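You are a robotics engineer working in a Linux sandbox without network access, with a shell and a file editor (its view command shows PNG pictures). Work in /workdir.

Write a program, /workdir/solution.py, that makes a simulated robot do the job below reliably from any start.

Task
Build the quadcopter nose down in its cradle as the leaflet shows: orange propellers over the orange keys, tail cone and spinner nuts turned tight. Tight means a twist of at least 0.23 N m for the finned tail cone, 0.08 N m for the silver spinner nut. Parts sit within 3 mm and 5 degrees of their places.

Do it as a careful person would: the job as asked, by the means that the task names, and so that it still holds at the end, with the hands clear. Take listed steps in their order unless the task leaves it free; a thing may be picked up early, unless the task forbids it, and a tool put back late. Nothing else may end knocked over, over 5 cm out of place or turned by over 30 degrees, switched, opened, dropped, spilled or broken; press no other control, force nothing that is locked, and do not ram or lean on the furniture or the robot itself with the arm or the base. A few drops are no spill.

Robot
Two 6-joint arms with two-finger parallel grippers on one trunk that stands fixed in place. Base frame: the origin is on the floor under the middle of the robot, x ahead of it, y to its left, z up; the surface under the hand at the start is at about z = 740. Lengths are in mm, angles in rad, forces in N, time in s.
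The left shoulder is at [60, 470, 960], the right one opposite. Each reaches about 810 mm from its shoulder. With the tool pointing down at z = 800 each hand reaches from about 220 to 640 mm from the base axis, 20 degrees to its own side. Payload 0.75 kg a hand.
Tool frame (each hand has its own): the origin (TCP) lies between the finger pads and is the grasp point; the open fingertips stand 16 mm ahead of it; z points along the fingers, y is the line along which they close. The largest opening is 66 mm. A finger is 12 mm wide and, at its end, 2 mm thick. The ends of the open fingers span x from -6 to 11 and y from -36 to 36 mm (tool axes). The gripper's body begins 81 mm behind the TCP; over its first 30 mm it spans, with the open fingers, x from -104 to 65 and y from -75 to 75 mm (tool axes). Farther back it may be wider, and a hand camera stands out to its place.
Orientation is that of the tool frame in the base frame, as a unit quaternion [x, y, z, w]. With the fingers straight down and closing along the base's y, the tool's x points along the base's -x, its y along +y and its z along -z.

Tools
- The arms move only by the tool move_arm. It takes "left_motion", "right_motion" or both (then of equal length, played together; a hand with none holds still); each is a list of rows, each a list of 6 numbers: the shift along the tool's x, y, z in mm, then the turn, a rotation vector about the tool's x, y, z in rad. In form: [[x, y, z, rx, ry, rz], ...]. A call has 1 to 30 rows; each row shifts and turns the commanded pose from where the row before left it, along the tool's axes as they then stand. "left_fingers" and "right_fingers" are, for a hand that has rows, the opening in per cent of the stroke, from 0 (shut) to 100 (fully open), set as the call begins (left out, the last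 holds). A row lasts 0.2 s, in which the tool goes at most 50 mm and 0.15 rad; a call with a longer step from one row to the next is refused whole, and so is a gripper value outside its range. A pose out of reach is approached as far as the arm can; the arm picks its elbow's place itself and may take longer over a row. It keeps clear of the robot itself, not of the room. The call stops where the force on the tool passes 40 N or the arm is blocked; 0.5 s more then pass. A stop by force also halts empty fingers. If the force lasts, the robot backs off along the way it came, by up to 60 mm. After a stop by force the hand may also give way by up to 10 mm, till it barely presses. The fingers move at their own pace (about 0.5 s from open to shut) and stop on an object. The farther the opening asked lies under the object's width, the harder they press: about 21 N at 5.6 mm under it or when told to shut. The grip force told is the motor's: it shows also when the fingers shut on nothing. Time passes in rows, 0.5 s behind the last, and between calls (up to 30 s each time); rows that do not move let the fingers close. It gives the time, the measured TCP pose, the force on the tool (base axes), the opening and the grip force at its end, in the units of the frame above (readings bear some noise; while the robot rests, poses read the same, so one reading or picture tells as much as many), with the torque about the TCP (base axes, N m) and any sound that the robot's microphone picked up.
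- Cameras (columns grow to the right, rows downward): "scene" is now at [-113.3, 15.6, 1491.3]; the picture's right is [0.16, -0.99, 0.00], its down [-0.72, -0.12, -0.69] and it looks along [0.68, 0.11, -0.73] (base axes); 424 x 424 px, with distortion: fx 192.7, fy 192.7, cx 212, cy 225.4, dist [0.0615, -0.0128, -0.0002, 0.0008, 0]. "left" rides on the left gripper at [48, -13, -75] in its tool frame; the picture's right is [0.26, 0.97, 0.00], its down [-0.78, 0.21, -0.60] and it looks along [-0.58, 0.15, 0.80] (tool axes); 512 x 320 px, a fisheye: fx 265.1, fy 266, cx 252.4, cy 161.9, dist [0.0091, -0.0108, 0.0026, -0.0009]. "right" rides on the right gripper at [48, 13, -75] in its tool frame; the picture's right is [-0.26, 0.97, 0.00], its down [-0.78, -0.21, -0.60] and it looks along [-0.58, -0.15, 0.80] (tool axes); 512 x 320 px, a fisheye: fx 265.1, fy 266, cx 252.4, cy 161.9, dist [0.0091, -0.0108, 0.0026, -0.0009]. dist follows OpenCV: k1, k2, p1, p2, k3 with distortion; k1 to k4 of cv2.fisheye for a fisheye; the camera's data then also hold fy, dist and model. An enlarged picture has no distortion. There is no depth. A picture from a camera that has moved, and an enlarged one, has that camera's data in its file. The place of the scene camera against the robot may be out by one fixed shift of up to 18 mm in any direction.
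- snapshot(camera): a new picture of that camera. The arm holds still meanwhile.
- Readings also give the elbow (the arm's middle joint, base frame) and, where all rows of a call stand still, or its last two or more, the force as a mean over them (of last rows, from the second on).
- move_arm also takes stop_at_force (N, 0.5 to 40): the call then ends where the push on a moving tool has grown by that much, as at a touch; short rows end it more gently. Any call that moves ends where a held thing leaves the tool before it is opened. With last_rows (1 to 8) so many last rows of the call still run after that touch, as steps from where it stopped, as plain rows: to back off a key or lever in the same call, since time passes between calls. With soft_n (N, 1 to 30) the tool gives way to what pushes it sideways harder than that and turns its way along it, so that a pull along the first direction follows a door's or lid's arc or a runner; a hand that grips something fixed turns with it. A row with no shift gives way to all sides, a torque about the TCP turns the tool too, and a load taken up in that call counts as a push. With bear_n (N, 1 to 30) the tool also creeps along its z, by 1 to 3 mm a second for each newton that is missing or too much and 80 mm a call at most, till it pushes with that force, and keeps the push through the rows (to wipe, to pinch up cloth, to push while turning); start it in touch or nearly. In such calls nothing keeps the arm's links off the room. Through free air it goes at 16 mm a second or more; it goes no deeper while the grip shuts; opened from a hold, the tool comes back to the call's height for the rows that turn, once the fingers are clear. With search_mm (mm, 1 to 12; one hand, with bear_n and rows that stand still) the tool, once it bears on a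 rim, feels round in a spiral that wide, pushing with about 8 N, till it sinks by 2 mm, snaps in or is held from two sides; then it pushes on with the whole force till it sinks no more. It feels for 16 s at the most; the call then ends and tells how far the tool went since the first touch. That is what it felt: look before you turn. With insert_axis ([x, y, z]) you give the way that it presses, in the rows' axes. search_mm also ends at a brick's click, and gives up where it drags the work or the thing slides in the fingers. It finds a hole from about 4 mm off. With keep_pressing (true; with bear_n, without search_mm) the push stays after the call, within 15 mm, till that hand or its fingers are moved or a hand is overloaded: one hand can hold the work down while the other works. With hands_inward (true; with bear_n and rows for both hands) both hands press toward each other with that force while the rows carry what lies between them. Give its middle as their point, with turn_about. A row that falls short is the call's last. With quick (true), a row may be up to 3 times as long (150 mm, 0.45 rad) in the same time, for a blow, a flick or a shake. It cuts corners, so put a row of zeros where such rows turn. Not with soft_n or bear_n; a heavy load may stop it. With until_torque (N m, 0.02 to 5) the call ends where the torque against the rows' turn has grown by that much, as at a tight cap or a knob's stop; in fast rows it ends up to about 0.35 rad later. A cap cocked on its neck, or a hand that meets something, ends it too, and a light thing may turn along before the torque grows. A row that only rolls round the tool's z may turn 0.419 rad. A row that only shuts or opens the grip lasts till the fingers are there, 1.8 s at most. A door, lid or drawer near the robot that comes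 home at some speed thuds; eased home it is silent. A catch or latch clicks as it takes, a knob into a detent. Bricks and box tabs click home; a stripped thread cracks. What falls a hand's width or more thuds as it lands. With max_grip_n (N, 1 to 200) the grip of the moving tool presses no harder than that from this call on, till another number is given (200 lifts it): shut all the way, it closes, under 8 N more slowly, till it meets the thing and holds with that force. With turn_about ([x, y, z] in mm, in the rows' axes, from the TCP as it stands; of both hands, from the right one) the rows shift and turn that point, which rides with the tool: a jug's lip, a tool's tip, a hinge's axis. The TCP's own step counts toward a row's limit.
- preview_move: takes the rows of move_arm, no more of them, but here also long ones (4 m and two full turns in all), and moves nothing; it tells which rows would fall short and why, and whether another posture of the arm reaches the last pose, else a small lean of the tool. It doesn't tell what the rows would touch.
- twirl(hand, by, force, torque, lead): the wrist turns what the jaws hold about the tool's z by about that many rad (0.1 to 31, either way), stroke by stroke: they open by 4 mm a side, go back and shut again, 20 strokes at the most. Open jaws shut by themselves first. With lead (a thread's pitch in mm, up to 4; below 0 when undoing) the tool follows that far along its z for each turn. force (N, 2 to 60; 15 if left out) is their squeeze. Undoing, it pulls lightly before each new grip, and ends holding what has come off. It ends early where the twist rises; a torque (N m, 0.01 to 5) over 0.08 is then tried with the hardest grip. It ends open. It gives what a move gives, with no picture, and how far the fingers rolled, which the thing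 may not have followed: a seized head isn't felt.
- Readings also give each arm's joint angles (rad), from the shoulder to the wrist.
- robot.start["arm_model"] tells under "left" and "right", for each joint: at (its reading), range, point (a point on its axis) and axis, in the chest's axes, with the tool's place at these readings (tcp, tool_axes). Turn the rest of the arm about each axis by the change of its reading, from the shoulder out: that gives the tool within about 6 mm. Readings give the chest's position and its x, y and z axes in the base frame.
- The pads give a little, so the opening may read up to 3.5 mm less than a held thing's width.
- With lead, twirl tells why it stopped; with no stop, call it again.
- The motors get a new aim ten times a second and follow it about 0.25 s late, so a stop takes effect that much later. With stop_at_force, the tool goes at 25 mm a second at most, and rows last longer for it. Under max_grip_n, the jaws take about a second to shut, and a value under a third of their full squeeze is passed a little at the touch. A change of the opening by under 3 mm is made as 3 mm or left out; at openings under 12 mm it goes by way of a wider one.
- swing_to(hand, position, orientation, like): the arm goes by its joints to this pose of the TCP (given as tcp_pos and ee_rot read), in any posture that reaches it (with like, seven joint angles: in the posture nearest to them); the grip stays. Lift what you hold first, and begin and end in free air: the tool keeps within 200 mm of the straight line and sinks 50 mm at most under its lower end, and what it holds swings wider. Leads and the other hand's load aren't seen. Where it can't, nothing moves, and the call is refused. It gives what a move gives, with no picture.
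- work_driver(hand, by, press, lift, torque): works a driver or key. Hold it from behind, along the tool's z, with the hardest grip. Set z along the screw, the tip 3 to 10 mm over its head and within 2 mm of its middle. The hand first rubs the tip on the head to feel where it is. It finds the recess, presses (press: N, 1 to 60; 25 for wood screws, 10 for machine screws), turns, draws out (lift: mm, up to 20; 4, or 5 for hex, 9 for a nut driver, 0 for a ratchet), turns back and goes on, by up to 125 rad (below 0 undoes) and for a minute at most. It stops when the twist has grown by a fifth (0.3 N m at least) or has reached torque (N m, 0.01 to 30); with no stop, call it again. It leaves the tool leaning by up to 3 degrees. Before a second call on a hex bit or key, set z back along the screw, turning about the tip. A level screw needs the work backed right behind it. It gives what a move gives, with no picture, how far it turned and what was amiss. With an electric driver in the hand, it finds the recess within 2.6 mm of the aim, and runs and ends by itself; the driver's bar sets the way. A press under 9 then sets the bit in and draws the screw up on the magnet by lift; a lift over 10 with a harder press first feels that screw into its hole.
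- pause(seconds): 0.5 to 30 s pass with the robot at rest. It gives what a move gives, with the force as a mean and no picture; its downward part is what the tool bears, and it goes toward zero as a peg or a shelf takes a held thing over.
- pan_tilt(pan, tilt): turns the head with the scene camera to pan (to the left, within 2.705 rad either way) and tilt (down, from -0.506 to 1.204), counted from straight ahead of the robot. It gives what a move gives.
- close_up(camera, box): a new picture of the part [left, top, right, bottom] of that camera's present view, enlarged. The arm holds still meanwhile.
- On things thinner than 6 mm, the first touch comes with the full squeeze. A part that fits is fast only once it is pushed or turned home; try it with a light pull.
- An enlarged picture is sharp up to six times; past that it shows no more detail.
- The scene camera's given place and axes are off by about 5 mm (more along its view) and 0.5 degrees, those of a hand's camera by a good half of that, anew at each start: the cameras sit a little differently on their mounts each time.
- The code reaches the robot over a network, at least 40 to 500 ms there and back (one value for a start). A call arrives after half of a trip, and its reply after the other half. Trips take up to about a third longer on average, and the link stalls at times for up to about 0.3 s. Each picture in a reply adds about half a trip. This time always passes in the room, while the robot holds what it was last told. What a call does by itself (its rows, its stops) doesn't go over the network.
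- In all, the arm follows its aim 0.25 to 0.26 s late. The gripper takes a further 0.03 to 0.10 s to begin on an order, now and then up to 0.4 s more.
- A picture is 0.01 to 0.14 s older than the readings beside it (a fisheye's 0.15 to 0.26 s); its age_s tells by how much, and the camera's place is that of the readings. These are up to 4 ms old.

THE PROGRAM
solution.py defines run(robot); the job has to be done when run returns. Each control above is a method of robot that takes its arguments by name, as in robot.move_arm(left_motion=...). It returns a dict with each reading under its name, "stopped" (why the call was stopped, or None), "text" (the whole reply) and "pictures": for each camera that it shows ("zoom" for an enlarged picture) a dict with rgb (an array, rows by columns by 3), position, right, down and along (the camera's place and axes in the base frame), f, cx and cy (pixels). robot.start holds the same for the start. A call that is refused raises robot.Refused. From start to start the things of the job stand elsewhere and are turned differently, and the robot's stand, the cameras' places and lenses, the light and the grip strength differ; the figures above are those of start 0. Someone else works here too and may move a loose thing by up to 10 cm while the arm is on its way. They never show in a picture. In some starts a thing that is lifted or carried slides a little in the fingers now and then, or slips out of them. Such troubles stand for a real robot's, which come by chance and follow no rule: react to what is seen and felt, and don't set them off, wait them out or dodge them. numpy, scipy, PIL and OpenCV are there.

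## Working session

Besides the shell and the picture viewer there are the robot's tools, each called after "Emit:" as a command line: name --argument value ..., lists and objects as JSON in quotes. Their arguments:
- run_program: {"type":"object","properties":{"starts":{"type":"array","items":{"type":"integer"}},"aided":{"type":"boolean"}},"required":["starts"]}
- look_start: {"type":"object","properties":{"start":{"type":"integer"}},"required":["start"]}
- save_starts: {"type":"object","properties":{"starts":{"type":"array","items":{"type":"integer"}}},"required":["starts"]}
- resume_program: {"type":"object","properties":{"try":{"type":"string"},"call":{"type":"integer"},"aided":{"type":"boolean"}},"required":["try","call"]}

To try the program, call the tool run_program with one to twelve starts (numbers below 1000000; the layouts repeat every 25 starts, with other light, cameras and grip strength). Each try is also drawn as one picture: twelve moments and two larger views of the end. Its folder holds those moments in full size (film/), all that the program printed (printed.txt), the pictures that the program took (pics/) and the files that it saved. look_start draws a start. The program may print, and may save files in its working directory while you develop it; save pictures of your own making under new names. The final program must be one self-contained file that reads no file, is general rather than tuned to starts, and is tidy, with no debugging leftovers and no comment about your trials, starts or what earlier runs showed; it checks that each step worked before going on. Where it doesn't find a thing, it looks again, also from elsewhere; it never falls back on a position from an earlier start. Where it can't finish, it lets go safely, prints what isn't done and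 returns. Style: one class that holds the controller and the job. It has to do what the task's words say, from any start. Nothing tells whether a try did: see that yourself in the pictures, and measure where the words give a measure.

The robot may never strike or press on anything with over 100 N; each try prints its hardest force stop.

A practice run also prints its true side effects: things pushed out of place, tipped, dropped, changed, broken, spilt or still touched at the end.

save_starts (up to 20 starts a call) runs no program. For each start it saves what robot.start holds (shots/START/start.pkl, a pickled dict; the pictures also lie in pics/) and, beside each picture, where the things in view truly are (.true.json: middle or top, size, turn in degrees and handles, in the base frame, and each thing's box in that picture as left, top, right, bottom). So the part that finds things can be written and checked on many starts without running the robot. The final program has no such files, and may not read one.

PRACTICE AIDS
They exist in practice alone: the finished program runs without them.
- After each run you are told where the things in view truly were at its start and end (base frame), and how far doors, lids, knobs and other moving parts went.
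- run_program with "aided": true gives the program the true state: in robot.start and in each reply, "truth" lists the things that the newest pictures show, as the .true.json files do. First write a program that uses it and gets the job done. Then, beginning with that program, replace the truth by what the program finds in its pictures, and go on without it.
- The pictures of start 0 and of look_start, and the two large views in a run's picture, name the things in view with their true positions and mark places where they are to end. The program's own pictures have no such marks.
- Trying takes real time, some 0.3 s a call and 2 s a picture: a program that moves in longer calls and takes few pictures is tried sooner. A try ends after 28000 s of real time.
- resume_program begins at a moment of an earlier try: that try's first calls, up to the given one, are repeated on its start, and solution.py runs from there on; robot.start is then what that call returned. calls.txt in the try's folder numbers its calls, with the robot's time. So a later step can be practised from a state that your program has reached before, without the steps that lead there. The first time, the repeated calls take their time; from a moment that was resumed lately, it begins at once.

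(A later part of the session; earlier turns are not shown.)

Emit:
run_program --starts '[121,118,117,106,110,111,122,101,100]'

```text
start 121: the program ran to its end; ended at 159 s after 413 calls; force stops 0; side effects: none; picture: runs/052_start121/film.png
truly, at the start (base frame, mm): keyed fuselage middle [616.0, -189.0, 832.0], turned -89.0 degrees; green slim pack middle [401.0, -197.0, 776.0], turned -35.0 degrees; round controller middle [576.0, -85.0, 753.0], turned 68.0 degrees; motor wing middle [456.0, 401.0, 757.0], turned -93.0 degrees; orange propeller middle [486.0, -191.0, 761.0], turned -69.0 degrees; motor wing middle [644.0, 187.0, 775.0], turned -102.0 degrees; white propeller middle [487.0, -298.0, 761.0], turned -69.0 degrees; motor wing middle [614.0, 453.0, 778.0], turned -133.0 degrees; orange propeller middle [536.0, -190.0, 761.0], turned -69.0 degrees; motor wing middle [505.0, 195.0, 775.0], turned 123.0 degrees; white propeller middle [537.0, -297.0, 761.0], turned -69.0 degrees; finned tail cone middle [681.0, -350.0, 779.0], turned -124.0 degrees; silver spinner nut middle [365.0, -419.0, 749.0], turned 48.0 degrees; silver spinner nut middle [478.0, -429.0, 749.0], turned 135.0 degrees; silver spinner nut middle [423.0, -97.0, 749.0], turned -41.0 degrees; silver spinner nut middle [435.0, -13.0, 749.0], turned 52.0 degrees
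truly, at the end (base frame, mm): keyed fuselage middle [616.0, -189.0, 832.0], turned -89.0 degrees; green slim pack middle [401.0, -197.0, 776.0], turned -35.0 degrees; round controller middle [576.0, -85.0, 753.0], turned 68.0 degrees; motor wing middle [456.0, 401.0, 757.0], turned -93.0 degrees; orange propeller middle [486.0, -191.0, 761.0], turned -69.0 degrees; motor wing middle [644.0, 187.0, 775.0], turned -102.0 degrees; white propeller middle [487.0, -298.0, 761.0], turned -69.0 degrees; motor wing middle [614.0, 453.0, 778.0], turned -133.0 degrees; orange propeller middle [536.0, -190.0, 761.0], turned -69.0 degrees; motor wing middle [505.0, 195.0, 775.0], turned 123.0 degrees; white propeller middle [537.0, -297.0, 761.0], turned -69.0 degrees; finned tail cone middle [681.0, -350.0, 779.0], turned -124.0 degrees; silver spinner nut middle [365.0, -419.0, 749.0], turned 48.0 degrees; silver spinner nut middle [478.0, -429.0, 749.0], turned 135.0 degrees; silver spinner nut middle [423.0, -97.0, 749.0], turned -41.0 degrees; silver spinner nut middle [435.0, -13.0, 749.0], turned 52.0 degrees
Setback: the cradle is not found.
Setback: the cradle is not found.
Setback: the cradle is not found.
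Setback: the cradle is not found.
Setback: the cradle is not found.
Setback: the cradle is not found.
    ~~~~~~~~~~~~^^^^^^^^^^^^^^^^
  File "/workdir/dev/built.py", line 2799, in attempt
    self.troubled(error)  # DEV
    ~~~~~~~~~~~~~^^^^^^^
  File "/workdir/dev/harness.py", line 79, in troubled
    if s.ntr>getattr(s,'most',25) or s.setbacks>=getattr(s,'in_row',9): raise Stop('stop')
                                                                        ^^^^^^^^^^^^^^^^^^
harness.Stop: stop

start 118: the program ran to its end; ended at 3650 s after 2520 calls; force stops 0; side effects: none; picture: runs/052_start118/film.png
truly, at the start (base frame, mm): keyed fuselage middle [610.0, -175.0, 832.0], turned -90.0 degrees; green slim pack middle [352.0, 13.0, 770.0], turned 118.0 degrees; round controller middle [410.0, -65.0, 753.0], turned -128.0 degrees; motor wing middle [468.0, 234.0, 777.0], turned -87.0 degrees; orange propeller middle [480.0, -175.0, 761.0], turned -70.0 degrees; motor wing middle [399.0, 92.0, 775.0], turned -17.0 degrees; white propeller middle [480.0, -282.0, 761.0], turned -70.0 degrees; motor wing middle [360.0, 352.0, 757.0], turned 17.0 degrees; orange propeller middle [530.0, -175.0, 761.0], turned -70.0 degrees; motor wing middle [608.0, 297.0, 785.0], turned -128.0 degrees; white propeller middle [530.0, -282.0, 761.0], turned -70.0 degrees; finned tail cone middle [498.0, -452.0, 775.0], turned 6.0 degrees; silver spinner nut middle [309.0, 89.0, 749.0], turned -155.0 degrees; silver spinner nut middle [577.0, -328.0, 755.0], turned 5.0 degrees; silver spinner nut middle [411.0, -285.0, 755.0], turned 123.0 degrees; silver spinner nut middle [356.0, -274.0, 749.0], turned 121.0 degrees
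truly, at the end (base frame, mm): keyed fuselage middle [540.0, 50.0, 838.0], turned -90.0 degrees; green slim pack middle [539.0, 51.0, 884.0], turned 90.0 degrees; round controller middle [540.0, 50.0, 929.0], turned -90.0 degrees; motor wing middle [540.0, -19.0, 914.0], turned -90.0 degrees; orange propeller middle [540.0, -55.0, 944.0], turned 34.0 degrees; motor wing middle [609.0, 50.0, 914.0], turned 0.0 degrees; white propeller middle [435.0, 51.0, 944.0], turned -134.0 degrees; motor wing middle [470.0, 51.0, 914.0], turned 180.0 degrees; orange propeller middle [540.0, 156.0, 944.0], turned 148.0 degrees; motor wing middle [540.0, 120.0, 914.0], turned 90.0 degrees; white propeller middle [646.0, 49.0, 944.0], turned 138.0 degrees; finned tail cone middle [540.0, 50.0, 959.0], turned 44.0 degrees; silver spinner nut middle [646.0, 49.0, 957.0], turned -6.0 degrees; silver spinner nut middle [540.0, 156.0, 957.0], turned 81.0 degrees; silver spinner nut middle [434.0, 51.0, 957.0], turned -72.0 degrees; silver spinner nut middle [540.0, -56.0, 957.0], turned 8.0 degrees
Setback: the controller is not where it was.
Setback: the right arm does not reach.
Setback: the fingers do not come round the white propeller.
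Setback: the left arm was stopped: stopped in row 9 (left hand): the held thing left the tool; the commanded pose is now the measured one.
Setback: the right arm does not reach.
The quadcopter is built.

start 117: the program ran to its end; ended at 2796 s after 1908 calls; force stops 0; side effects: none; picture: runs/052_start117/film.png
truly, at the start (base frame, mm): keyed fuselage middle [490.0, -159.0, 832.0], turned -90.0 degrees; green slim pack middle [555.0, -308.0, 773.0], turned -44.0 degrees; round controller middle [254.0, -155.0, 759.0], turned 23.0 degrees; motor wing middle [295.0, 288.0, 762.0], turned -11.0 degrees; orange propeller middle [360.0, -159.0, 761.0], turned -70.0 degrees; motor wing middle [418.0, 167.0, 775.0], turned -84.0 degrees; white propeller middle [360.0, -266.0, 761.0], turned -70.0 degrees; motor wing middle [361.0, 455.0, 775.0], turned -23.0 degrees; orange propeller middle [410.0, -159.0, 761.0], turned -70.0 degrees; motor wing middle [597.0, 247.0, 775.0], turned 77.0 degrees; white propeller middle [410.0, -266.0, 761.0], turned -70.0 degrees; finned tail cone middle [370.0, -448.0, 775.0], turned 48.0 degrees; silver spinner nut middle [327.0, 114.0, 749.0], turned 45.0 degrees; silver spinner nut middle [493.0, -63.0, 749.0], turned -160.0 degrees; silver spinner nut middle [479.0, -331.0, 755.0], turned 34.0 degrees; silver spinner nut middle [396.0, -54.0, 749.0], turned -160.0 degrees
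truly, at the end (base frame, mm): keyed fuselage middle [440.0, 50.0, 838.0], turned -91.0 degrees; round controller middle [439.0, 51.0, 929.0], turned -91.0 degrees; motor wing middle [441.0, 120.0, 914.0], turned 89.0 degrees; orange propeller middle [441.0, 157.0, 943.0], turned -150.0 degrees; motor wing middle [509.0, 50.0, 915.0], turned -1.0 degrees; white propeller middle [545.0, 49.0, 945.0], turned 98.0 degrees; motor wing middle [438.0, -19.0, 915.0], turned -91.0 degrees; orange propeller middle [437.0, -54.0, 945.0], turned -136.0 degrees; motor wing middle [370.0, 52.0, 914.0], turned 179.0 degrees; white propeller middle [334.0, 53.0, 944.0], turned -120.0 degrees; finned tail cone middle [439.0, 51.0, 959.0], turned -136.0 degrees; silver spinner nut middle [333.0, 53.0, 956.0], turned -126.0 degrees; silver spinner nut middle [441.0, 157.0, 956.0], turned 49.0 degrees; silver spinner nut middle [545.0, 50.0, 958.0], turned -172.0 degrees; silver spinner nut middle [437.0, -55.0, 958.0], turned -42.0 degrees; wing holder middle [410.0, 335.0, 755.0], turned -90.0 degrees
Setback: the wing jams.
Setback: the left arm does not reach.
Setback: the cone has moved.
The quadcopter is built.

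start 106: the program ran to its end; ended at 3382 s after 1824 calls; force stops 0; side effects: none; picture: runs/052_start106/film.png
truly, at the start (base frame, mm): keyed fuselage middle [610.0, -75.0, 832.0], turned -90.0 degrees; green slim pack middle [382.0, 135.0, 770.0], turned 96.0 degrees; round controller middle [504.0, -328.0, 753.0], turned -84.0 degrees; motor wing middle [388.0, 350.0, 758.0], turned -20.0 degrees; orange propeller middle [480.0, -75.0, 761.0], turned -70.0 degrees; motor wing middle [509.0, 326.0, 763.0], turned 144.0 degrees; white propeller middle [480.0, -182.0, 761.0], turned -70.0 degrees; motor wing middle [365.0, 206.0, 775.0], turned 172.0 degrees; orange propeller middle [530.0, -75.0, 761.0], turned -70.0 degrees; motor wing middle [507.0, 523.0, 752.0], turned -157.0 degrees; white propeller middle [530.0, -182.0, 761.0], turned -70.0 degrees; finned tail cone middle [654.0, -239.0, 781.0], turned 16.0 degrees; silver spinner nut middle [509.0, 4.0, 749.0], turned 15.0 degrees; silver spinner nut middle [471.0, -268.0, 755.0], turned -33.0 degrees; silver spinner nut middle [429.0, 12.0, 749.0], turned 81.0 degrees; craft parts holder middle [510.0, -150.0, 752.0], turned -90.0 degrees
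truly, at the end (base frame, mm): keyed fuselage middle [540.0, 150.0, 838.0], turned -91.0 degrees; green slim pack middle [540.0, 149.0, 885.0], turned -1.0 degrees; round controller middle [539.0, 150.0, 929.0], turned -2.0 degrees; motor wing middle [538.0, 80.0, 914.0], turned -91.0 degrees; orange propeller middle [537.0, 44.0, 943.0], turned -139.0 degrees; motor wing middle [469.0, 150.0, 914.0], turned 179.0 degrees; white propeller middle [644.0, 148.0, 946.0], turned 135.0 degrees; motor wing middle [608.0, 148.0, 916.0], turned -1.0 degrees; orange propeller middle [540.0, 255.0, 945.0], turned -32.0 degrees; motor wing middle [540.0, 219.0, 915.0], turned 89.0 degrees; white propeller middle [433.0, 150.0, 943.0], turned -124.0 degrees; finned tail cone middle [538.0, 149.0, 959.0], turned 60.0 degrees; silver spinner nut middle [433.0, 150.0, 955.0], turned 64.0 degrees; silver spinner nut middle [644.0, 148.0, 958.0], turned 21.0 degrees; silver spinner nut middle [539.0, 255.0, 958.0], turned 32.0 degrees; silver spinner nut middle [537.0, 43.0, 956.0], turned 74.0 degrees
Setback: the cone has moved.
Setback: the fingers missed the nut.
The quadcopter is built.

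start 110: the program ran to its end; ended at 2793 s after 2019 calls; force stops 0; side effects: none; picture: runs/052_start110/film.png
truly, at the start (base frame, mm): keyed fuselage middle [510.0, 25.0, 832.0], turned -90.0 degrees; green slim pack middle [303.0, 51.0, 776.0], turned 159.0 degrees; round controller middle [390.0, -221.0, 753.0], turned -62.0 degrees; motor wing middle [540.0, 430.0, 775.0], turned -8.0 degrees; orange propeller middle [380.0, 25.0, 761.0], turned -70.0 degrees; motor wing middle [394.0, 575.0, 758.0], turned -148.0 degrees; white propeller middle [380.0, -82.0, 761.0], turned -70.0 degrees; motor wing middle [546.0, 336.0, 775.0], turned -11.0 degrees; orange propeller middle [430.0, 25.0, 761.0], turned -70.0 degrees; motor wing middle [330.0, 415.0, 775.0], turned 118.0 degrees; white propeller middle [430.0, -82.0, 761.0], turned -70.0 degrees; finned tail cone middle [293.0, 158.0, 775.0], turned -131.0 degrees; silver spinner nut middle [482.0, -37.0, 755.0], turned -138.0 degrees; silver spinner nut middle [381.0, 139.0, 749.0], turned 101.0 degrees; craft parts holder middle [410.0, -50.0, 752.0], turned -90.0 degrees; wing holder middle [438.0, 586.0, 755.0], turned -71.0 degrees
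truly, at the end (base frame, mm): keyed fuselage middle [440.0, 250.0, 838.0], turned 90.0 degrees; green slim pack middle [440.0, 250.0, 884.0], turned 180.0 degrees; round controller middle [440.0, 250.0, 929.0], turned 0.0 degrees; motor wing middle [440.0, 180.0, 914.0], turned -90.0 degrees; orange propeller middle [440.0, 145.0, 944.0], turned -46.0 degrees; motor wing middle [371.0, 250.0, 914.0], turned 180.0 degrees; white propeller middle [335.0, 250.0, 944.0], turned -41.0 degrees; motor wing middle [510.0, 250.0, 914.0], turned 0.0 degrees; orange propeller middle [441.0, 355.0, 944.0], turned -14.0 degrees; motor wing middle [441.0, 319.0, 915.0], turned 90.0 degrees; white propeller middle [546.0, 249.0, 944.0], turned -15.0 degrees; finned tail cone middle [440.0, 250.0, 959.0], turned 16.0 degrees; silver spinner nut middle [441.0, 356.0, 957.0], turned 36.0 degrees; silver spinner nut middle [440.0, 144.0, 957.0], turned -139.0 degrees; silver spinner nut middle [546.0, 250.0, 957.0], turned 148.0 degrees; silver spinner nut middle [334.0, 250.0, 957.0], turned 110.0 degrees
Setback: the cone is not in its seat.
Setback: the nut is not where it was.
The quadcopter is built.

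start 111: the program ran to its end; ended at 3021 s after 2073 calls; force stops 0; side effects: none; picture: runs/052_start111/film.png
truly, at the start (base frame, mm): keyed fuselage middle [594.0, -106.0, 832.0], turned -90.0 degrees; green slim pack middle [342.0, 77.0, 770.0], turned 38.0 degrees; round controller middle [349.0, -10.0, 753.0], turned -109.0 degrees; motor wing middle [561.0, 247.0, 775.0], turned -2.0 degrees; orange propeller middle [464.0, -105.0, 761.0], turned -70.0 degrees; motor wing middle [346.0, 339.0, 777.0], turned -64.0 degrees; white propeller middle [464.0, -212.0, 761.0], turned -70.0 degrees; motor wing middle [554.0, 495.0, 777.0], turned 56.0 degrees; orange propeller middle [514.0, -105.0, 761.0], turned -70.0 degrees; motor wing middle [580.0, 175.0, 775.0], turned 142.0 degrees; white propeller middle [514.0, -212.0, 761.0], turned -70.0 degrees; finned tail cone middle [646.0, -312.0, 778.0], turned 72.0 degrees; silver spinner nut middle [361.0, 220.0, 749.0], turned -163.0 degrees; silver spinner nut middle [580.0, 29.0, 749.0], turned -137.0 degrees; silver spinner nut middle [265.0, -343.0, 749.0], turned -41.0 degrees; silver spinner nut middle [374.0, -383.0, 749.0], turned 38.0 degrees
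truly, at the end (base frame, mm): keyed fuselage middle [490.0, 100.0, 838.0], turned -90.0 degrees; green slim pack middle [490.0, 99.0, 884.0], turned -90.0 degrees; round controller middle [490.0, 99.0, 929.0], turned 1.0 degrees; motor wing middle [491.0, 30.0, 914.0], turned -90.0 degrees; orange propeller middle [491.0, -6.0, 944.0], turned -146.0 degrees; motor wing middle [490.0, 169.0, 915.0], turned 90.0 degrees; white propeller middle [385.0, 98.0, 944.0], turned -126.0 degrees; motor wing middle [421.0, 99.0, 914.0], turned -180.0 degrees; orange propeller middle [489.0, 205.0, 944.0], turned 152.0 degrees; motor wing middle [560.0, 100.0, 915.0], turned 0.0 degrees; white propeller middle [595.0, 101.0, 945.0], turned 137.0 degrees; finned tail cone middle [490.0, 100.0, 959.0], turned 76.0 degrees; silver spinner nut middle [596.0, 101.0, 957.0], turned -84.0 degrees; silver spinner nut middle [489.0, 205.0, 957.0], turned 55.0 degrees; silver spinner nut middle [491.0, -6.0, 957.0], turned -131.0 degrees; silver spinner nut middle [384.0, 98.0, 956.0], turned -68.0 degrees
Setback: the nut is not where it was.
Setback: the nut is not in its seat.
The quadcopter is built.

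start 122: the program ran to its end; ended at 3099 s after 2043 calls; force stops 0; side effects: none; picture: runs/052_start122/film.png
truly, at the start (base frame, mm): keyed fuselage middle [513.0, -120.0, 832.0], turned -92.0 degrees; green slim pack middle [312.0, 85.0, 770.0], turned 13.0 degrees; round controller middle [543.0, -273.0, 759.0], turned -18.0 degrees; motor wing middle [472.0, 508.0, 777.0], turned 148.0 degrees; orange propeller middle [383.0, -116.0, 761.0], turned -72.0 degrees; motor wing middle [434.0, 330.0, 777.0], turned -86.0 degrees; white propeller middle [379.0, -223.0, 761.0], turned -72.0 degrees; motor wing middle [542.0, 241.0, 775.0], turned -19.0 degrees; orange propeller middle [433.0, -118.0, 761.0], turned -72.0 degrees; motor wing middle [382.0, 405.0, 763.0], turned 42.0 degrees; white propeller middle [429.0, -224.0, 761.0], turned -72.0 degrees; finned tail cone middle [429.0, -334.0, 778.0], turned -99.0 degrees; silver spinner nut middle [407.0, 143.0, 747.0], turned -82.0 degrees; silver spinner nut middle [552.0, -5.0, 749.0], turned -123.0 degrees; silver spinner nut middle [283.0, -205.0, 755.0], turned 74.0 degrees; silver spinner nut middle [350.0, -398.0, 749.0], turned 17.0 degrees
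truly, at the end (base frame, mm): keyed fuselage middle [490.0, 100.0, 838.0], turned 89.0 degrees; green slim pack middle [488.0, 99.0, 885.0], turned -90.0 degrees; round controller middle [488.0, 99.0, 929.0], turned -91.0 degrees; motor wing middle [487.0, 30.0, 914.0], turned -91.0 degrees; orange propeller middle [486.0, -6.0, 944.0], turned -69.0 degrees; motor wing middle [488.0, 169.0, 915.0], turned 89.0 degrees; white propeller middle [592.0, 98.0, 947.0], turned 117.0 degrees; motor wing middle [557.0, 98.0, 916.0], turned -1.0 degrees; orange propeller middle [488.0, 204.0, 945.0], turned 147.0 degrees; motor wing middle [418.0, 100.0, 913.0], turned 179.0 degrees; white propeller middle [382.0, 100.0, 942.0], turned 58.0 degrees; finned tail cone middle [487.0, 99.0, 959.0], turned -16.0 degrees; silver spinner nut middle [381.0, 100.0, 954.0], turned 126.0 degrees; silver spinner nut middle [487.0, 205.0, 958.0], turned -31.0 degrees; silver spinner nut middle [593.0, 98.0, 960.0], turned 124.0 degrees; silver spinner nut middle [486.0, -7.0, 956.0], turned -91.0 degrees
Setback: the fingers do not come round the wing.
Setback: the fingers do not come round the wing.
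Setback: the controller is not where it was.
Setback: the right arm was stopped: stopped in row 17 (right hand): the held thing left the tool; the commanded pose is now the measured one.
Setback: the right arm does not reach.
Setback: the right arm was stopped: stopped in row 22 (right hand): the held thing left the tool; the commanded pose is now the measured one.
The quadcopter is built.

start 101: the program ran to its end; ended at 2784 s after 1787 calls; force stops 0; side effects: none; picture: runs/052_start101/film.png
truly, at the start (base frame, mm): keyed fuselage middle [568.0, -332.0, 832.0], turned -94.0 degrees; green slim pack middle [383.0, -587.0, 770.0], turned -148.0 degrees; round controller middle [580.0, -590.0, 753.0], turned 48.0 degrees; motor wing middle [367.0, 22.0, 775.0], turned 76.0 degrees; orange propeller middle [438.0, -324.0, 761.0], turned -74.0 degrees; motor wing middle [331.0, -151.0, 775.0], turned -20.0 degrees; white propeller middle [431.0, -430.0, 761.0], turned -74.0 degrees; motor wing middle [560.0, 165.0, 785.0], turned 141.0 degrees; orange propeller middle [488.0, -327.0, 761.0], turned -74.0 degrees; motor wing middle [678.0, 236.0, 775.0], turned -164.0 degrees; white propeller middle [481.0, -433.0, 761.0], turned -74.0 degrees; finned tail cone middle [706.0, -463.0, 775.0], turned 178.0 degrees; silver spinner nut middle [759.0, -357.0, 749.0], turned 92.0 degrees; silver spinner nut middle [422.0, -238.0, 749.0], turned 122.0 degrees; silver spinner nut middle [343.0, -291.0, 755.0], turned -14.0 degrees; silver spinner nut middle [376.0, -232.0, 749.0], turned -62.0 degrees
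truly, at the end (base frame, mm): keyed fuselage middle [490.0, -100.0, 838.0], turned -91.0 degrees; round controller middle [488.0, -101.0, 929.0], turned 89.0 degrees; motor wing middle [490.0, -31.0, 915.0], turned 89.0 degrees; orange propeller middle [486.0, -207.0, 943.0], turned -146.0 degrees; motor wing middle [558.0, -102.0, 916.0], turned -1.0 degrees; white propeller middle [594.0, -102.0, 946.0], turned 43.0 degrees; motor wing middle [487.0, -170.0, 914.0], turned -91.0 degrees; orange propeller middle [490.0, 4.0, 945.0], turned 161.0 degrees; motor wing middle [419.0, -100.0, 913.0], turned 179.0 degrees; white propeller middle [382.0, -100.0, 942.0], turned 44.0 degrees; finned tail cone middle [488.0, -101.0, 959.0], turned 134.0 degrees; silver spinner nut middle [486.0, -207.0, 956.0], turned 118.0 degrees; silver spinner nut middle [489.0, 4.0, 958.0], turned 81.0 degrees; silver spinner nut middle [594.0, -103.0, 959.0], turned 130.0 degrees; silver spinner nut middle [382.0, -100.0, 955.0], turned -51.0 degrees; craft parts holder middle [463.0, -400.0, 752.0], turned -94.0 degrees
Setback: the fuselage is not seen in the hand.
Setback: the left arm was stopped: stopped in row 4 (left hand): the held thing left the tool; the commanded pose is now the measured one.
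Setback: the left arm was stopped: stopped in row 4 (left hand): the held thing left the tool; the commanded pose is now the measured one.
The quadcopter is built.

start 100: the program ran to its end; ended at 2802 s after 1720 calls; force stops 0; side effects: none; picture: runs/052_start100/film.png
truly, at the start (base frame, mm): keyed fuselage middle [483.0, -61.0, 832.0], turned -90.0 degrees; green slim pack middle [548.0, 71.0, 770.0], turned 57.0 degrees; round controller middle [372.0, 56.0, 753.0], turned -172.0 degrees; motor wing middle [306.0, 296.0, 775.0], turned -82.0 degrees; orange propeller middle [353.0, -62.0, 761.0], turned -70.0 degrees; motor wing middle [594.0, 470.0, 777.0], turned 45.0 degrees; white propeller middle [354.0, -169.0, 761.0], turned -70.0 degrees; motor wing middle [513.0, 271.0, 775.0], turned -178.0 degrees; orange propeller middle [403.0, -62.0, 761.0], turned -70.0 degrees; motor wing middle [542.0, 173.0, 775.0], turned 101.0 degrees; white propeller middle [404.0, -169.0, 761.0], turned -70.0 degrees; finned tail cone middle [676.0, -133.0, 775.0], turned -110.0 degrees; silver spinner nut middle [599.0, -335.0, 749.0], turned -121.0 degrees; silver spinner nut middle [319.0, 125.0, 749.0], turned -112.0 degrees; silver spinner nut middle [400.0, -314.0, 749.0], turned 31.0 degrees; silver spinner nut middle [413.0, -254.0, 755.0], turned -63.0 degrees
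truly, at the end (base frame, mm): keyed fuselage middle [440.0, 150.0, 838.0], turned -91.0 degrees; green slim pack middle [439.0, 148.0, 885.0], turned -1.0 degrees; round controller middle [438.0, 148.0, 929.0], turned -1.0 degrees; motor wing middle [438.0, 79.0, 914.0], turned -91.0 degrees; orange propeller middle [440.0, 254.0, 946.0], turned -31.0 degrees; motor wing middle [440.0, 218.0, 915.0], turned 89.0 degrees; white propeller middle [544.0, 147.0, 946.0], turned -63.0 degrees; motor wing middle [508.0, 148.0, 916.0], turned -1.0 degrees; orange propeller middle [436.0, 43.0, 943.0], turned -119.0 degrees; motor wing middle [369.0, 150.0, 913.0], turned 179.0 degrees; white propeller middle [333.0, 150.0, 943.0], turned -125.0 degrees; finned tail cone middle [438.0, 148.0, 959.0], turned -151.0 degrees; silver spinner nut middle [440.0, 254.0, 958.0], turned -8.0 degrees; silver spinner nut middle [332.0, 150.0, 955.0], turned -79.0 degrees; silver spinner nut middle [436.0, 42.0, 956.0], turned -84.0 degrees; silver spinner nut middle [544.0, 147.0, 959.0], turned -24.0 degrees
Setback: the left arm was stopped: stopped in row 6 (left hand): the held thing left the tool; the commanded pose is now the measured one.
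The quadcopter is built.
```

```bash
cd /workdir; head -30 runs/052_start121/log.txt | cut -c1-420; sed -n 1,148p src/f_zfind.py
```

```text
[8s cpu21 c16]   scan 1 leaf 0.83 bin 0.86 pack 0.82 cont 0.81 oran 0.97 oran 0.95 whit 0.98 whit 0.98 nut 0.57 ~nut 0.55 nut 0.55 ~nut 0.45 nut 0.57 ~nut 0.47 ~nut 0.48
[31s cpu24 c35]   scan 2 nut 0.66
[38s cpu26 c51]   scan 3 
[44s cpu27 c64]   scan 4 
[44s cpu27 c64] SETBACK RuntimeError('the cradle is not found') get_ready:1647
[44s cpu27 c64] CHECKPOINT t1 375 MB
[50s cpu29 c78]   scan 5 
[54s cpu31 c97]   scan 6 
[61s cpu32 c110]   scan 7 
[65s cpu35 c129]   scan 8 
[65s cpu35 c129] SETBACK RuntimeError('the cradle is not found') get_ready:1647
[65s cpu35 c129] CHECKPOINT t2 375 MB
[72s cpu37 c149]   scan 9 
[78s cpu38 c162]   scan 10 
[82s cpu40 c181]   scan 11 
[89s cpu42 c200]   scan 12 
[89s cpu42 c200] SETBACK RuntimeError('the cradle is not found') get_ready:1647
[89s cpu42 c200] CHECKPOINT t3 375 MB
[96s cpu44 c220]   scan 13 
[102s cpu46 c239]   scan 14 
[108s cpu48 c258]   scan 15 
[115s cpu50 c277]   scan 16 
[115s cpu50 c277] SETBACK RuntimeError('the cradle is not found') get_ready:1647
[115s cpu50 c277] CHECKPOINT t4 375 MB
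[121s cpu52 c297]   scan 17 
[127s cpu54 c310]   scan 18 
[132s cpu55 c323]   scan 19 
[136s cpu57 c336]   scan 20 
[136s cpu57 c336] SETBACK RuntimeError('the cradle is not found') get_ready:1647
[136s cpu57 c336] CHECKPOINT t5 375 MB

    # ---- finding

    def missing(self, kind):
        return STOCK[kind][0] - len(self.named(kind))

    @property
    def cradle(self):
        return next(iter(self.named("cradle")), None)

    def lying(self):
        """The parts that wait on the table."""
        return [thing for thing in self.things if thing.kind in PARTS and thing.parent is None and not thing.fitted]

    def middle(self, thing):
        return apply(self.where(thing), thing.shape.middle)

    def ground(self, spots, inset=0):
        """The spots (x, y), at the height of the table or of the plate that lies there."""
        spots = np.c_[spots[:, :2], np.full(len(spots), TABLE)]
        for thing in self.things:
            if thing.kind in ("tray", "rack", "cradle"):
                plate, local = thing.shape.hulls[0], apply(inv(self.where(thing)), spots)
                spots[(np.abs(local[:, :2]) < plate.high[:2] - inset).all(1), 2] = TABLE + plate.high[2]
        return spots

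    def weigh_down(self, thing):
        """Takes in that a part which lies about on the ground touches it."""
        T = self.where(thing)
        corners = apply(T, thing.shape.corners)
        heights = corners[:, 2] - self.ground(corners, 4)[:, 2]
        if heights.min() < 3:
            J = np.r_[T[2, :3], np.cross(thing.shape.corners[heights.argmin()], T[2, :3])] / 0.6
            self.absorb(self.table, thing, T, np.outer(J, J), -J * heights.min() / 0.6)

    def on_table(self, spots, inset=0):
        """Which spots are on the table, in whose middle part the cradle is fixed."""
        x, y = (spots[:, :2] - self.cradle.pose[:2, 3]).T
        return (x > inset - 275) & (np.abs(y) < 660 - inset)

    def overview(self, camera, low, high, zoom):
        """A top view of the table between two corners (x, y)."""
        lens, size = camera.lens, np.array(camera.lens["rgb"].shape[1::-1])
        points = np.linspace(np.linspace(low, (low[0], high[1]), 9), np.linspace((high[0], low[1]), high, 9), 9)
        points = apply(inv(self.where(camera)), np.c_[points.reshape(-1, 2), np.full(81, TABLE)])
        pixels = lens_pixels(lens, points).clip(0, size)
        side = int(np.clip(size[0] * lens["f"] / (zoom * np.median(points[:, 2])), size[0] / 5, size[1]))
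        starts = [np.linspace(a, b - side, int(np.ceil((b - a) / (0.94 * side))))
                  for a, b in zip(pixels.min(0), pixels.max(0) + 1)]
        tiles = [self.close_up(camera, corner, side) for corner in itertools.product(*starts)]
        return top_view(tiles, self.where(camera), low, high, zoom)

    def candidates(self, picture, kind):
        """The poses at which the kind matches the top view's unexplained edges best."""
        part, shape, (count, tint, share) = KINDS[kind], shape_of(*KINDS[kind].model), STOCK[kind]
        radius = shape.radius * picture.zoom
        level, window = int(np.clip(np.log2(radius / 5), 1, 3 + (radius > 100))), (int(1.5 * radius) + 4,) * 2
        spots = self.ground(table_spots(0.75 * 2 ** level / picture.zoom, 900 if kind in PARTS else 1000))
        if kind in PARTS and self.cradle:
            spots = spots[self.on_table(spots, 10)]
        for place in (place for name, place in self.duds if name == kind):
            spots = spots[np.linalg.norm(spots[:, :2] - place[:2], axis=1) > 15]
        likely = ((cv2.blur(ridges(picture)[0], window) > 0.17 / radius) & picture.covered
                  & (cv2.blur(np.float32(picture.tints[tint]), window) > share / 7))
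        found = []
        for down, rise in itertools.product(part.rests, (0, 12) if "propeller" in kind else (0,)):
            rest = shift(0, 0, rise) @ resting(kind, down)
            middles = project(picture, apply(inv(picture.told), spots + apply(rest, shape.middle)))
            i = np.flatnonzero(((middles > 0) & (middles < picture.size - 1)).all(1))
            scores, poses = sweep(picture, shape, rest, len(part.turns) if tuple(down[:2]) == (0, 0) else 1,
                                  spots[i[likely[tuple(middles[i].astype(int).T[::-1])]]], level, part.swivel)
            for _ in range((self.missing(kind) + 5) * bool(len(scores))):
                best = poses[scores.argmax()]
                found.append((scores.max(), best))
                apart = np.linalg.norm(apply(poses, shape.middle) - apply(best, shape.middle), axis=1)
                apart += shape.radius * np.linalg.norm(poses[:, :3, 2] - best[:3, 2], axis=1)
                scores[apart < np.clip(shape.radius / 3, 9, 25)] = 0
        found.sort(key=lambda item: -item[0])
        return [T for score, T in found[:3 * count + 3] if score > max(0.12, 0.5 * found[0][0])]

    def try_pose(self, picture, kind, T, screens):
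        """Fits the kind near a pose at which it rests; a part may also lean on something."""
        shape, best = shape_of(*KINDS[kind].model), None
        A, reach = adjoint(inv(T) @ pose(p=apply(T, shape.middle))), np.clip(shape.radius / 12, 2, 8)
        for rise, lean in ((1, 1), (6, 12)) if kind in PARTS else ((12, 0.5),):
            cov = A @ spread((reach, reach, rise), (lean, lean, 400 / (shape.radius + 10))) @ A.T
            fit = best_fit(picture, shape, inv(picture.told) @ T, cov, screens, self.rng)
            if fit and (best is None or fit.quality > best.quality + 0.04):
                best = fit
                fit.rest, fit.prior = T, A @ spread((50, 50, 6) if kind in PARTS else (50, 50, 0.8),
                                                    (8, 8, 40) if kind in PARTS else (0.15, 0.15, 40)) @ A.T
        return best

    @staticmethod
    def rate(picture, kind, fit, screens):
        """How surely the kind is there: by its edges that nothing else explains, its tint, and plain surroundings."""
        shape, (_, tint, share) = shape_of(*KINDS[kind].model), STOCK[kind]
        edges, inside = visible_edges(picture, shape, fit.pose, screens), silhouette(picture, shape, fit.pose)
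        if len(edges.index) < 12 or not inside.any():
            return 0
        fits = match_peaks(*edge_peaks(picture, edges, 3), np.zeros(len(edges.index)), 1.2)[1]
        fresh = ~picture.known[tuple(edges.pixels.round().astype(int).T[::-1])]
        shown = len(fits) / len(visible_edges(picture, shape, fit.pose, border=-1e4).index)
        around = picture.smooth[grown(inside, 10 * picture.zoom) & ~grown(inside, round(2.6 * picture.zoom)) & ~picture.known]
        plain = 1 if shape.radius > 20 or not len(around) else np.mean(
            np.linalg.norm(around - np.median(around, 0), axis=1) < 0.14 * np.median(around[:, 0]))
        fit.details = (fits.mean(), (fits * fresh).mean(), shown, picture.tints[tint][inside > 0].mean(), plain)  # DEV
        return ((fits * (0.3 + 0.7 * fresh)).mean() * min(1.3 * shown, 1) ** 0.5 * min(plain + 0.15, 1)
                * min(picture.tints[tint][inside > 0].mean() / share, 1) ** 0.5)

    def scan(self, camera, low, high, zoom):
        """Adds those of the missing things that the camera sees between two corners (x, y) of the table."""
        picture = self.overview(camera, low, high, zoom)
        turn = inv(self.where(camera)) @ picture.told
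        screens = [(shape, inv(picture.told) @ T, margin) for shape, T, margin in self.screens(camera)]
        for shape, T, _ in screens:
            explain(picture, shape, T)
        for kind in STOCK if camera is self.scene else PARTS:
            count = 0
            while self.missing(kind) not in (0, count):
                count = self.missing(kind)
                fits = list(filter(None, (self.try_pose(picture, kind, T, screens) for T in self.candidates(picture, kind))))
                while fits and self.missing(kind):
                    rates = [self.rate(picture, kind, fit, screens) for fit in fits]
                    fit = fits.pop(np.argmax(rates))
                    self.rated(picture, kind, fit, max(rates), sorted(rates)[:-1])  # DEV
                    if max(rates) < (0.3 if kind == "leaflet" else 0.48 if count == self.missing(kind) else 0.62):
                        break
                    thing = self.add_thing(kind, fit.rest, fit.prior)
                    self.take_fit(camera, thing, turn @ fit.pose, fit, fit_noise(picture, thing.shape, fit.pose))
                    screens.append((thing.shape, fit.pose, 0.3))
                    explain(picture, thing.shape, fit.pose)
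                    fit.taken = True  # DEV
        self.scanned(picture)  # DEV

    def rated(self, *details):   # DEV
        pass   # DEV

    def scanned(self, *details):   # DEV
        pass   # DEV

    def scan_table(self):
        for arm in self.arms:
            self.park(arm)
        self.scan(self.scene, (200, -790), (1130, 910), 1)

    def scan_round(self, arm, spot, reach):
        self.scan(arm.camera, spot[:2] - reach, spot[:2] + reach, 2 if reach > 80 else 3)
```

View /workdir/runs/052_start121/fits/1.jpg

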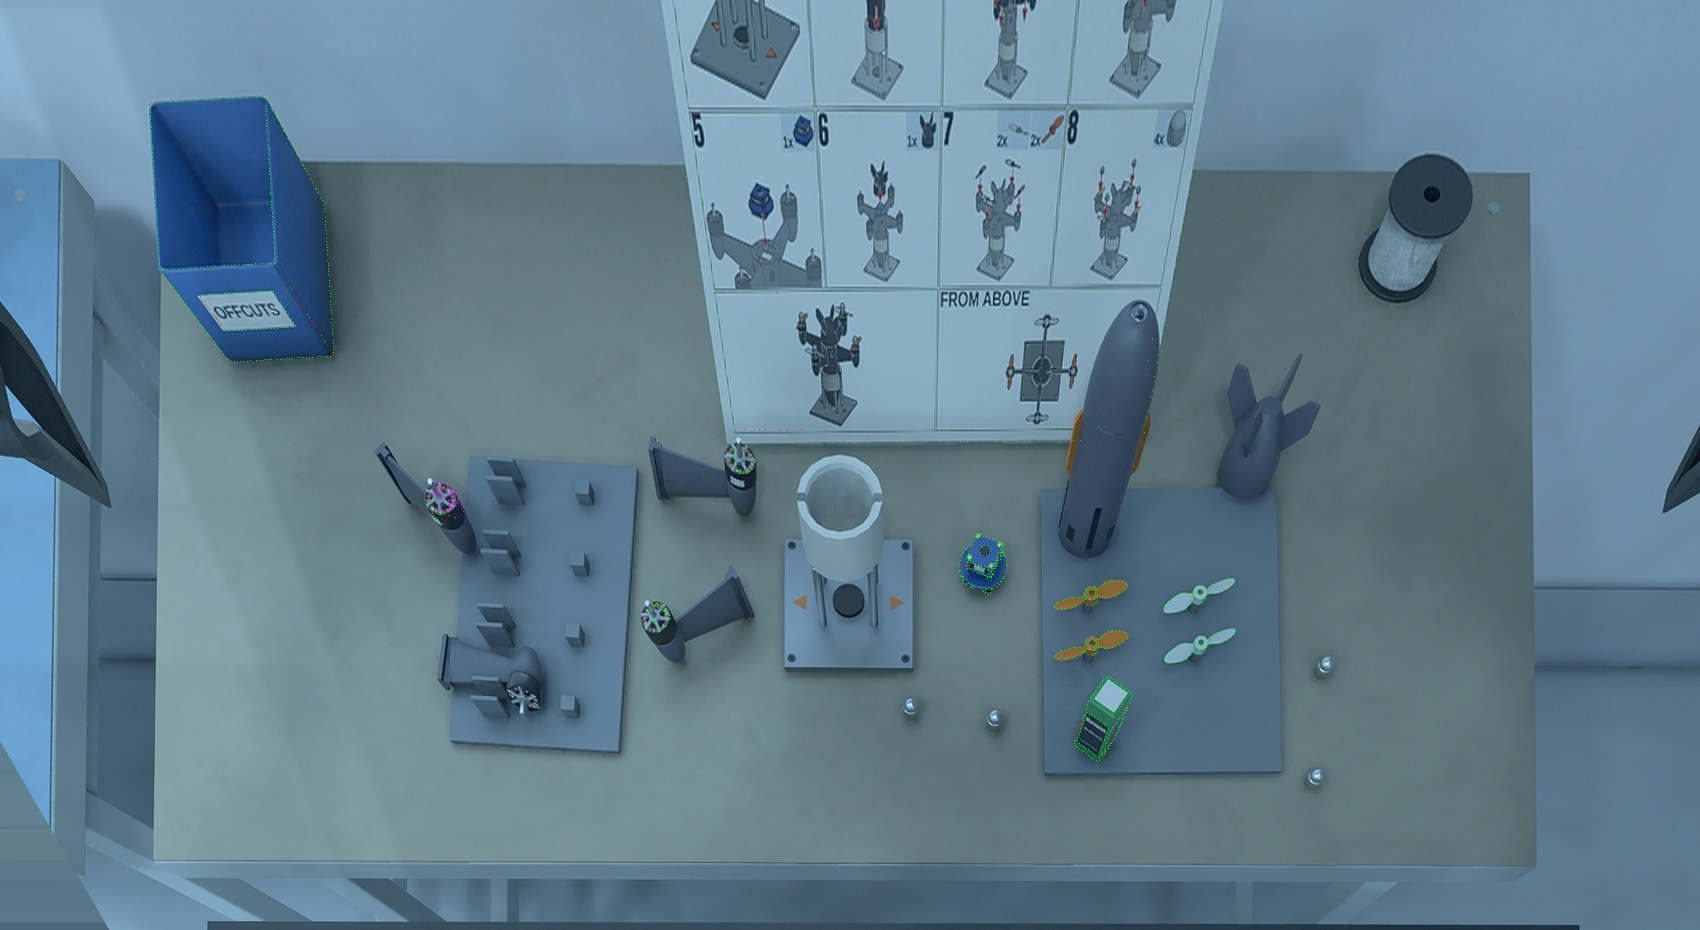

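```bash
cd /workdir; sed -n 1,62p src/d_vision.py; sed -n 215,240p src/d_vision.py; sed -n 273,340p src/d_vision.py; sed -n 120,132p src/c_zkinds.py; ls shots | wc -l; ls shots | tr '\n' ' '; grep -n "tints\|\.smooth\|\.rgb\|colours_at" src/*.py
```

```text
# ---------------------------------------------------------------- fitting shapes to the edges in a picture

BINS = 8


def told_pose(data):
    """The camera's pose as the picture's data give it."""
    U, _, V = np.linalg.svd(np.c_[data["right"], data["down"], data["along"]])
    return pose(U @ V, data["position"])


def lens_pixels(lens, points):
    """Where points in the camera's axes show in its plain picture."""
    r = np.maximum(np.hypot(points[:, 0], points[:, 1]), 1e-6)
    angle = np.arctan2(r, points[:, 2])
    if len(lens["dist"]) == 5:
        angle = np.tan(np.minimum(angle, 1.0))
    bent = angle * (1 + lens["dist"][0] * angle ** 2 + lens["dist"][1] * angle ** 4)
    return (lens["cx"], lens["cy"]) + lens["f"] * points[:, :2] * (bent / r)[:, None]


def make_picture(data):
    """An enlarged (hence pinhole) picture, in tones that make the grain about even."""
    tone = np.sqrt(data["rgb"].astype(np.float32) + 4)
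    grey = tone.mean(2)
    tone = np.dstack([grey, 0.6 * (tone[..., 0] - tone[..., 2]), 0.9 * (tone[..., 1] - grey)])
    smooth = cv2.GaussianBlur(tone, (0, 0), 1.0)
    grain = np.median(np.linalg.norm(smooth[::3, 2::3][:, :100] - smooth[::3, :-2:3][:, :100], axis=2)) / 2
    return SimpleNamespace(rgb=data["rgb"], tone=tone, smooth=smooth, grain=max(grain, 0.012), f=data["f"],
                           centre=np.array([data["cx"], data["cy"]]) - 0.5, size=np.array(grey.shape[::-1]),
                           told=told_pose(data), maps={}, covered=None)


def project(picture, points):
    """Pixels of points given in the camera's axes."""
    return picture.centre + picture.f * points[..., :2] / np.maximum(points[..., 2:], 1e-3)


def ridges(picture):
    """The strength of the picture's thin edges, and their directions in steps of a half turn / BINS."""
    if "ridges" not in picture.maps:
        xx = yy = xy = 0
        for channel in cv2.split(picture.smooth):
            gx, gy = (cv2.Sobel(channel, cv2.CV_32F, k, 1 - k, scale=1 / 8) for k in (1, 0))
            xx, yy, xy = xx + gx * gx, yy + gy * gy, xy + gx * gy
        power, angle = cv2.cartToPolar(cv2.blur(xx - yy, (3, 3)), cv2.blur(2 * xy, (3, 3)))
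        rows, cols = np.indices(power.shape, dtype=np.float32, sparse=True)
        dx, dy = cv2.polarToCart(None, angle / 2)
        strength = power / (power + np.float32(3.5 * picture.grain) ** 2)
        for sign in (1, -1):
            strength *= power >= cv2.remap(power, cols + sign * dx, rows + sign * dy, cv2.INTER_LINEAR)
        picture.maps["ridges"] = strength, angle * (BINS / 2 / np.pi)
    return picture.maps["ridges"]


def edge_maps(picture, level):
    """For each of BINS directions, how near each pixel is to an edge of that direction; it reaches 2 ** level px."""
    if level not in picture.maps:
        cell, (strength, turns), maps = 2 ** max(level - 1, 0), ridges(picture), []
        i = np.flatnonzero(strength > 0.02)
        strengths, turns, ridge = 127 * strength.flat[i], turns.flat[i], np.zeros(strength.shape, np.uint8)
        for k in range(BINS):
    ray = shape.middle - inv(T)[:3, 3]
    distance = np.linalg.norm(ray)
    blur = 0.1 + 0.15 * distance / picture.f
    cov = spread(blur, np.degrees(blur / shape.radius))
    cov[:3, :3] += np.outer(ray, ray) * (blur / shape.radius) ** 2
    A = adjoint(pose(p=shape.middle))
    return A @ cov @ A.T


def colours_at(picture, points, others):
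    """The colours of those points, given in the camera's axes, that show."""
    for shape, T, margin in others:
        points = points[~hidden(apply(inv(T), points), inv(T)[:3, 3], shape, margin)]
    pixels = project(picture, points).round().astype(int)
    return picture.rgb[tuple(pixels[((pixels >= 0) & (pixels < picture.size)).all(1)].T[::-1])] + 2.0


def key_test(picture, thing, T, others):
    """Whether the orange keys of the thing at T show where they should, and not a quarter turn off; None if neither."""
    counts = []
    for U in (T, T @ KINDS[thing.kind].flip):
        red, _, blue = colours_at(picture, apply(U, KINDS[thing.kind].keys), [*others, (thing.shape, U, -0.5)]).T
        counts.append((red > 1.9 * blue).sum())
    return counts[0] > counts[1] if max(counts) > 5 + 3 * min(counts) else None


    picture = make_picture(dict(view, rgb=total / weights))
    picture.covered, picture.known, picture.zoom = weights[..., 0] > 1, np.zeros(size[::-1], bool), zoom
    picture.grain = max(picture.grain, np.median([tile.grain for tile in tiles]))
    picture.tints = tints(picture)
    return picture


def sweep(picture, shape, rest, turns, spots, level, swivel):
    """For each of the spots on the table, the best match of the resting shape with a top view, and its pose there.

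    Its x may point away from the base's x by `swivel` at most."""
    height, to_camera = picture.told[2, 3] - TABLE, inv(picture.told)
    spots = apply(to_camera, spots) @ (1, 1j, 0)
    rings, scores, poses = np.round(np.arctan(np.abs(spots) / height) / 0.16), np.zeros(len(spots)), np.zeros((len(spots), 4, 4))
    sector = 2 * np.pi / turns
    headings = np.linspace(0, sector, int(np.ceil(min(0.7 * picture.zoom * shape.radius * sector / 2 ** level, 90))), False)
    for ring, heading in itertools.product(np.unique(rings), headings):
        i = np.flatnonzero(rings == ring)
        i = i[np.abs(wrap(heading - np.angle(spots[i]) - np.pi / 2)) <= swivel]
        if len(i):
            distance, outward = np.abs(spots[i]), np.angle(spots[i])
            T = pose(rx(np.pi) @ rz(heading), (distance.mean(), 0, height)) @ rest
            edges, farther = visible_edges(picture, shape, T, count=48, border=-1e4), distance - distance.mean()
            pixels = ((edges.pixels - picture.centre) @ (1, 1j) + farther[:, None] * picture.f / apply(T, edges.points)[:, 2])
            pixels = (pixels * np.exp(1j * outward)[:, None] + picture.centre @ (1, 1j)).astype(np.complex64)
            bins = np.round((outward[:, None] + np.angle(edges.normals @ (1, 1j))) * BINS / np.pi).astype(np.int32) % BINS
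            score = edge_score(picture, level, pixels[..., None].view(np.float32), bins)
            j = score > scores[i]
            scores[i[j]], poses[i[j]] = score[j], picture.told @ pose(rz(outward[j])) @ pose(p=np.outer(farther[j], X)) @ T
    return scores, poses


def silhouette(picture, shape, T, thinnest=0):
    """Which pixels the shape's solids, but for thin plates, cover when it stands at T in the camera's axes."""
    mask = np.zeros(picture.size[::-1], np.uint8)
    for hull in shape.hulls:
        points = apply(T, hull.points)
        if points[:, 2].min() > 10 and hull.high[2] - hull.low[2] > thinnest:
            cv2.fillConvexPoly(mask, cv2.convexHull(project(picture, points).round().astype(np.int32)), 1)
    return mask


def grown(mask, by):
    return cv2.dilate(mask, np.ones((2 * by + 1,) * 2, np.uint8)) > 0


def explain(picture, shape, T):
    """Wipes the edges of a known thing from those that are searched."""
    mask = silhouette(picture, shape, T, 8)
    columns, rows = visible_edges(picture, shape, T, count=5000).pixels.round().astype(int).T
    mask[rows, columns] = 1
    picture.known |= grown(mask, round(2.4 * picture.zoom))
    ridges(picture)[0][picture.known] = 0
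    picture.maps = {"ridges": ridges(picture)}


def tints(picture):
    """Which pixels of a top view have each tint."""
    logs = np.log(cv2.blur(picture.rgb.clip(0).astype(np.float32), (2, 2)) + 6)
    grey = logs.mean(2)
    light, warm, green = grey - np.median(grey[picture.covered]), logs[..., 0] - logs[..., 2], logs[..., 1] - grey
    glint = grey - cv2.medianBlur((40 * grey).astype(np.uint8), 30 * picture.zoom + 1) / 40
    masks = {"green": green > 0.12, "blue": warm < -0.45, "orange": warm > 0.65, "white": (light > 0.2) & (warm < 0.3),
             "dark": (light < -0.1) & (np.abs(warm + 0.07) < 0.2), "grey": np.abs(warm + 0.05) < 0.15,
             "pale": light > -0.6, "shiny": (glint > 0.22) & (np.abs(warm) < 0.25)}
    return {tint: mask & picture.covered for tint, mask in masks.items()}
NUT_SLACK = 0.15      # by so much the shutting fingers may turn the nut back, onto its flats

# What there is to find, in the order of the search: how many, and which tint they have over what share of them.
STOCK = {"leaflet": (1, "pale", 0.5), "cradle": (1, "grey", 0.3), "rack": (1, "grey", 0.7), "tray": (1, "grey", 0.6),
         "bin": (1, "blue", 0.5), "spool": (1, "dark", 0.4),
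         "fuselage": (1, "dark", 0.6), "pack": (1, "green", 0.15), "controller": (1, "blue", 0.4), "cone": (1, "dark", 0.7),
         "wing": (4, "dark", 0.45), "orange propeller": (2, "orange", 0.45), "white propeller": (2, "white", 0.35),
         "nut": (4, "shiny", 0.08)}
PARTS = [name for name in STOCK if KINDS[name].grasps]
STEPS = {"fuselage": 2, "wing": 3, "pack": 4, "controller": 5, "cone": 6, "orange propeller": 7, "white propeller": 7,
         "nut": 8}      # as on the leaflet


25
0 1 10 11 12 13 14 15 16 17 18 19 2 20 21 22 23 24 3 4 5 6 7 8 9 src/d_vision.py:43:        for channel in cv2.split(picture.smooth):
src/d_vision.py:224:def colours_at(picture, points, others):
src/d_vision.py:229:    return picture.rgb[tuple(pixels[((pixels >= 0) & (pixels < picture.size)).all(1)].T[::-1])] + 2.0
src/d_vision.py:236:        red, _, blue = colours_at(picture, apply(U, KINDS[thing.kind].keys), [*others, (thing.shape, U, -0.5)]).T
src/d_vision.py:245:    middle, rim = (colours_at(picture, apply(T, points), others) for points in
src/d_vision.py:271:        total = total + weight * cv2.warpPerspective(picture.rgb, H, size, flags=cv2.INTER_CUBIC, borderMode=cv2.BORDER_REPLICATE)
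src/d_vision.py:276:    picture.tints = tints(picture)
src/d_vision.py:329:def tints(picture):
src/d_vision.py:331:    logs = np.log(cv2.blur(picture.rgb.clip(0).astype(np.float32), (2, 2)) + 6)
src/f_zfind.py:64:                  & (cv2.blur(np.float32(picture.tints[tint]), window) > share / 7))
src/f_zfind.py:104:        around = picture.smooth[grown(inside, 10 * picture.zoom) & ~grown(inside, round(2.6 * picture.zoom)) & ~picture.known]
src/f_zfind.py:107:        fit.details = (fits.mean(), (fits * fresh).mean(), shown, picture.tints[tint][inside > 0].mean(), plain)  # DEV
src/f_zfind.py:109:                * min(picture.tints[tint][inside > 0].mean() / share, 1) ** 0.5)
```

Emit:
save_starts --starts '[121,1001,1002,1003,1004,1005,1006,1007,1008,1009,1010,1011,1012,1013,1014,1015,1016,1017,1018,1019]'

```text
shots/121: start.pkl, pics/000_scene.true.json, pics/000_right.true.json, pics/000_left.true.json
shots/1001: start.pkl, pics/000_scene.true.json, pics/000_right.true.json, pics/000_left.true.json
shots/1002: start.pkl, pics/000_scene.true.json, pics/000_right.true.json, pics/000_left.true.json
shots/1003: start.pkl, pics/000_scene.true.json, pics/000_right.true.json, pics/000_left.true.json
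shots/1004: start.pkl, pics/000_scene.true.json, pics/000_right.true.json, pics/000_left.true.json
shots/1005: start.pkl, pics/000_scene.true.json, pics/000_right.true.json, pics/000_left.true.json
shots/1006: start.pkl, pics/000_scene.true.json, pics/000_right.true.json, pics/000_left.true.json
shots/1007: start.pkl, pics/000_scene.true.json, pics/000_right.true.json, pics/000_left.true.json
shots/1008: start.pkl, pics/000_scene.true.json, pics/000_right.true.json, pics/000_left.true.json
shots/1009: start.pkl, pics/000_scene.true.json, pics/000_right.true.json, pics/000_left.true.json
shots/1010: start.pkl, pics/000_scene.true.json, pics/000_right.true.json, pics/000_left.true.json
shots/1011: start.pkl, pics/000_scene.true.json, pics/000_right.true.json, pics/000_left.true.json
shots/1012: start.pkl, pics/000_scene.true.json, pics/000_right.true.json, pics/000_left.true.json
shots/1013: start.pkl, pics/000_scene.true.json, pics/000_right.true.json, pics/000_left.true.json
shots/1014: start.pkl, pics/000_scene.true.json, pics/000_right.true.json, pics/000_left.true.json
shots/1015: start.pkl, pics/000_scene.true.json, pics/000_right.true.json, pics/000_left.true.json
shots/1016: start.pkl, pics/000_scene.true.json, pics/000_right.true.json, pics/000_left.true.json
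shots/1017: start.pkl, pics/000_scene.true.json, pics/000_right.true.json, pics/000_left.true.json
shots/1018: start.pkl, pics/000_scene.true.json, pics/000_right.true.json, pics/000_left.true.json
shots/1019: start.pkl, pics/000_scene.true.json, pics/000_right.true.json, pics/000_left.true.json
```

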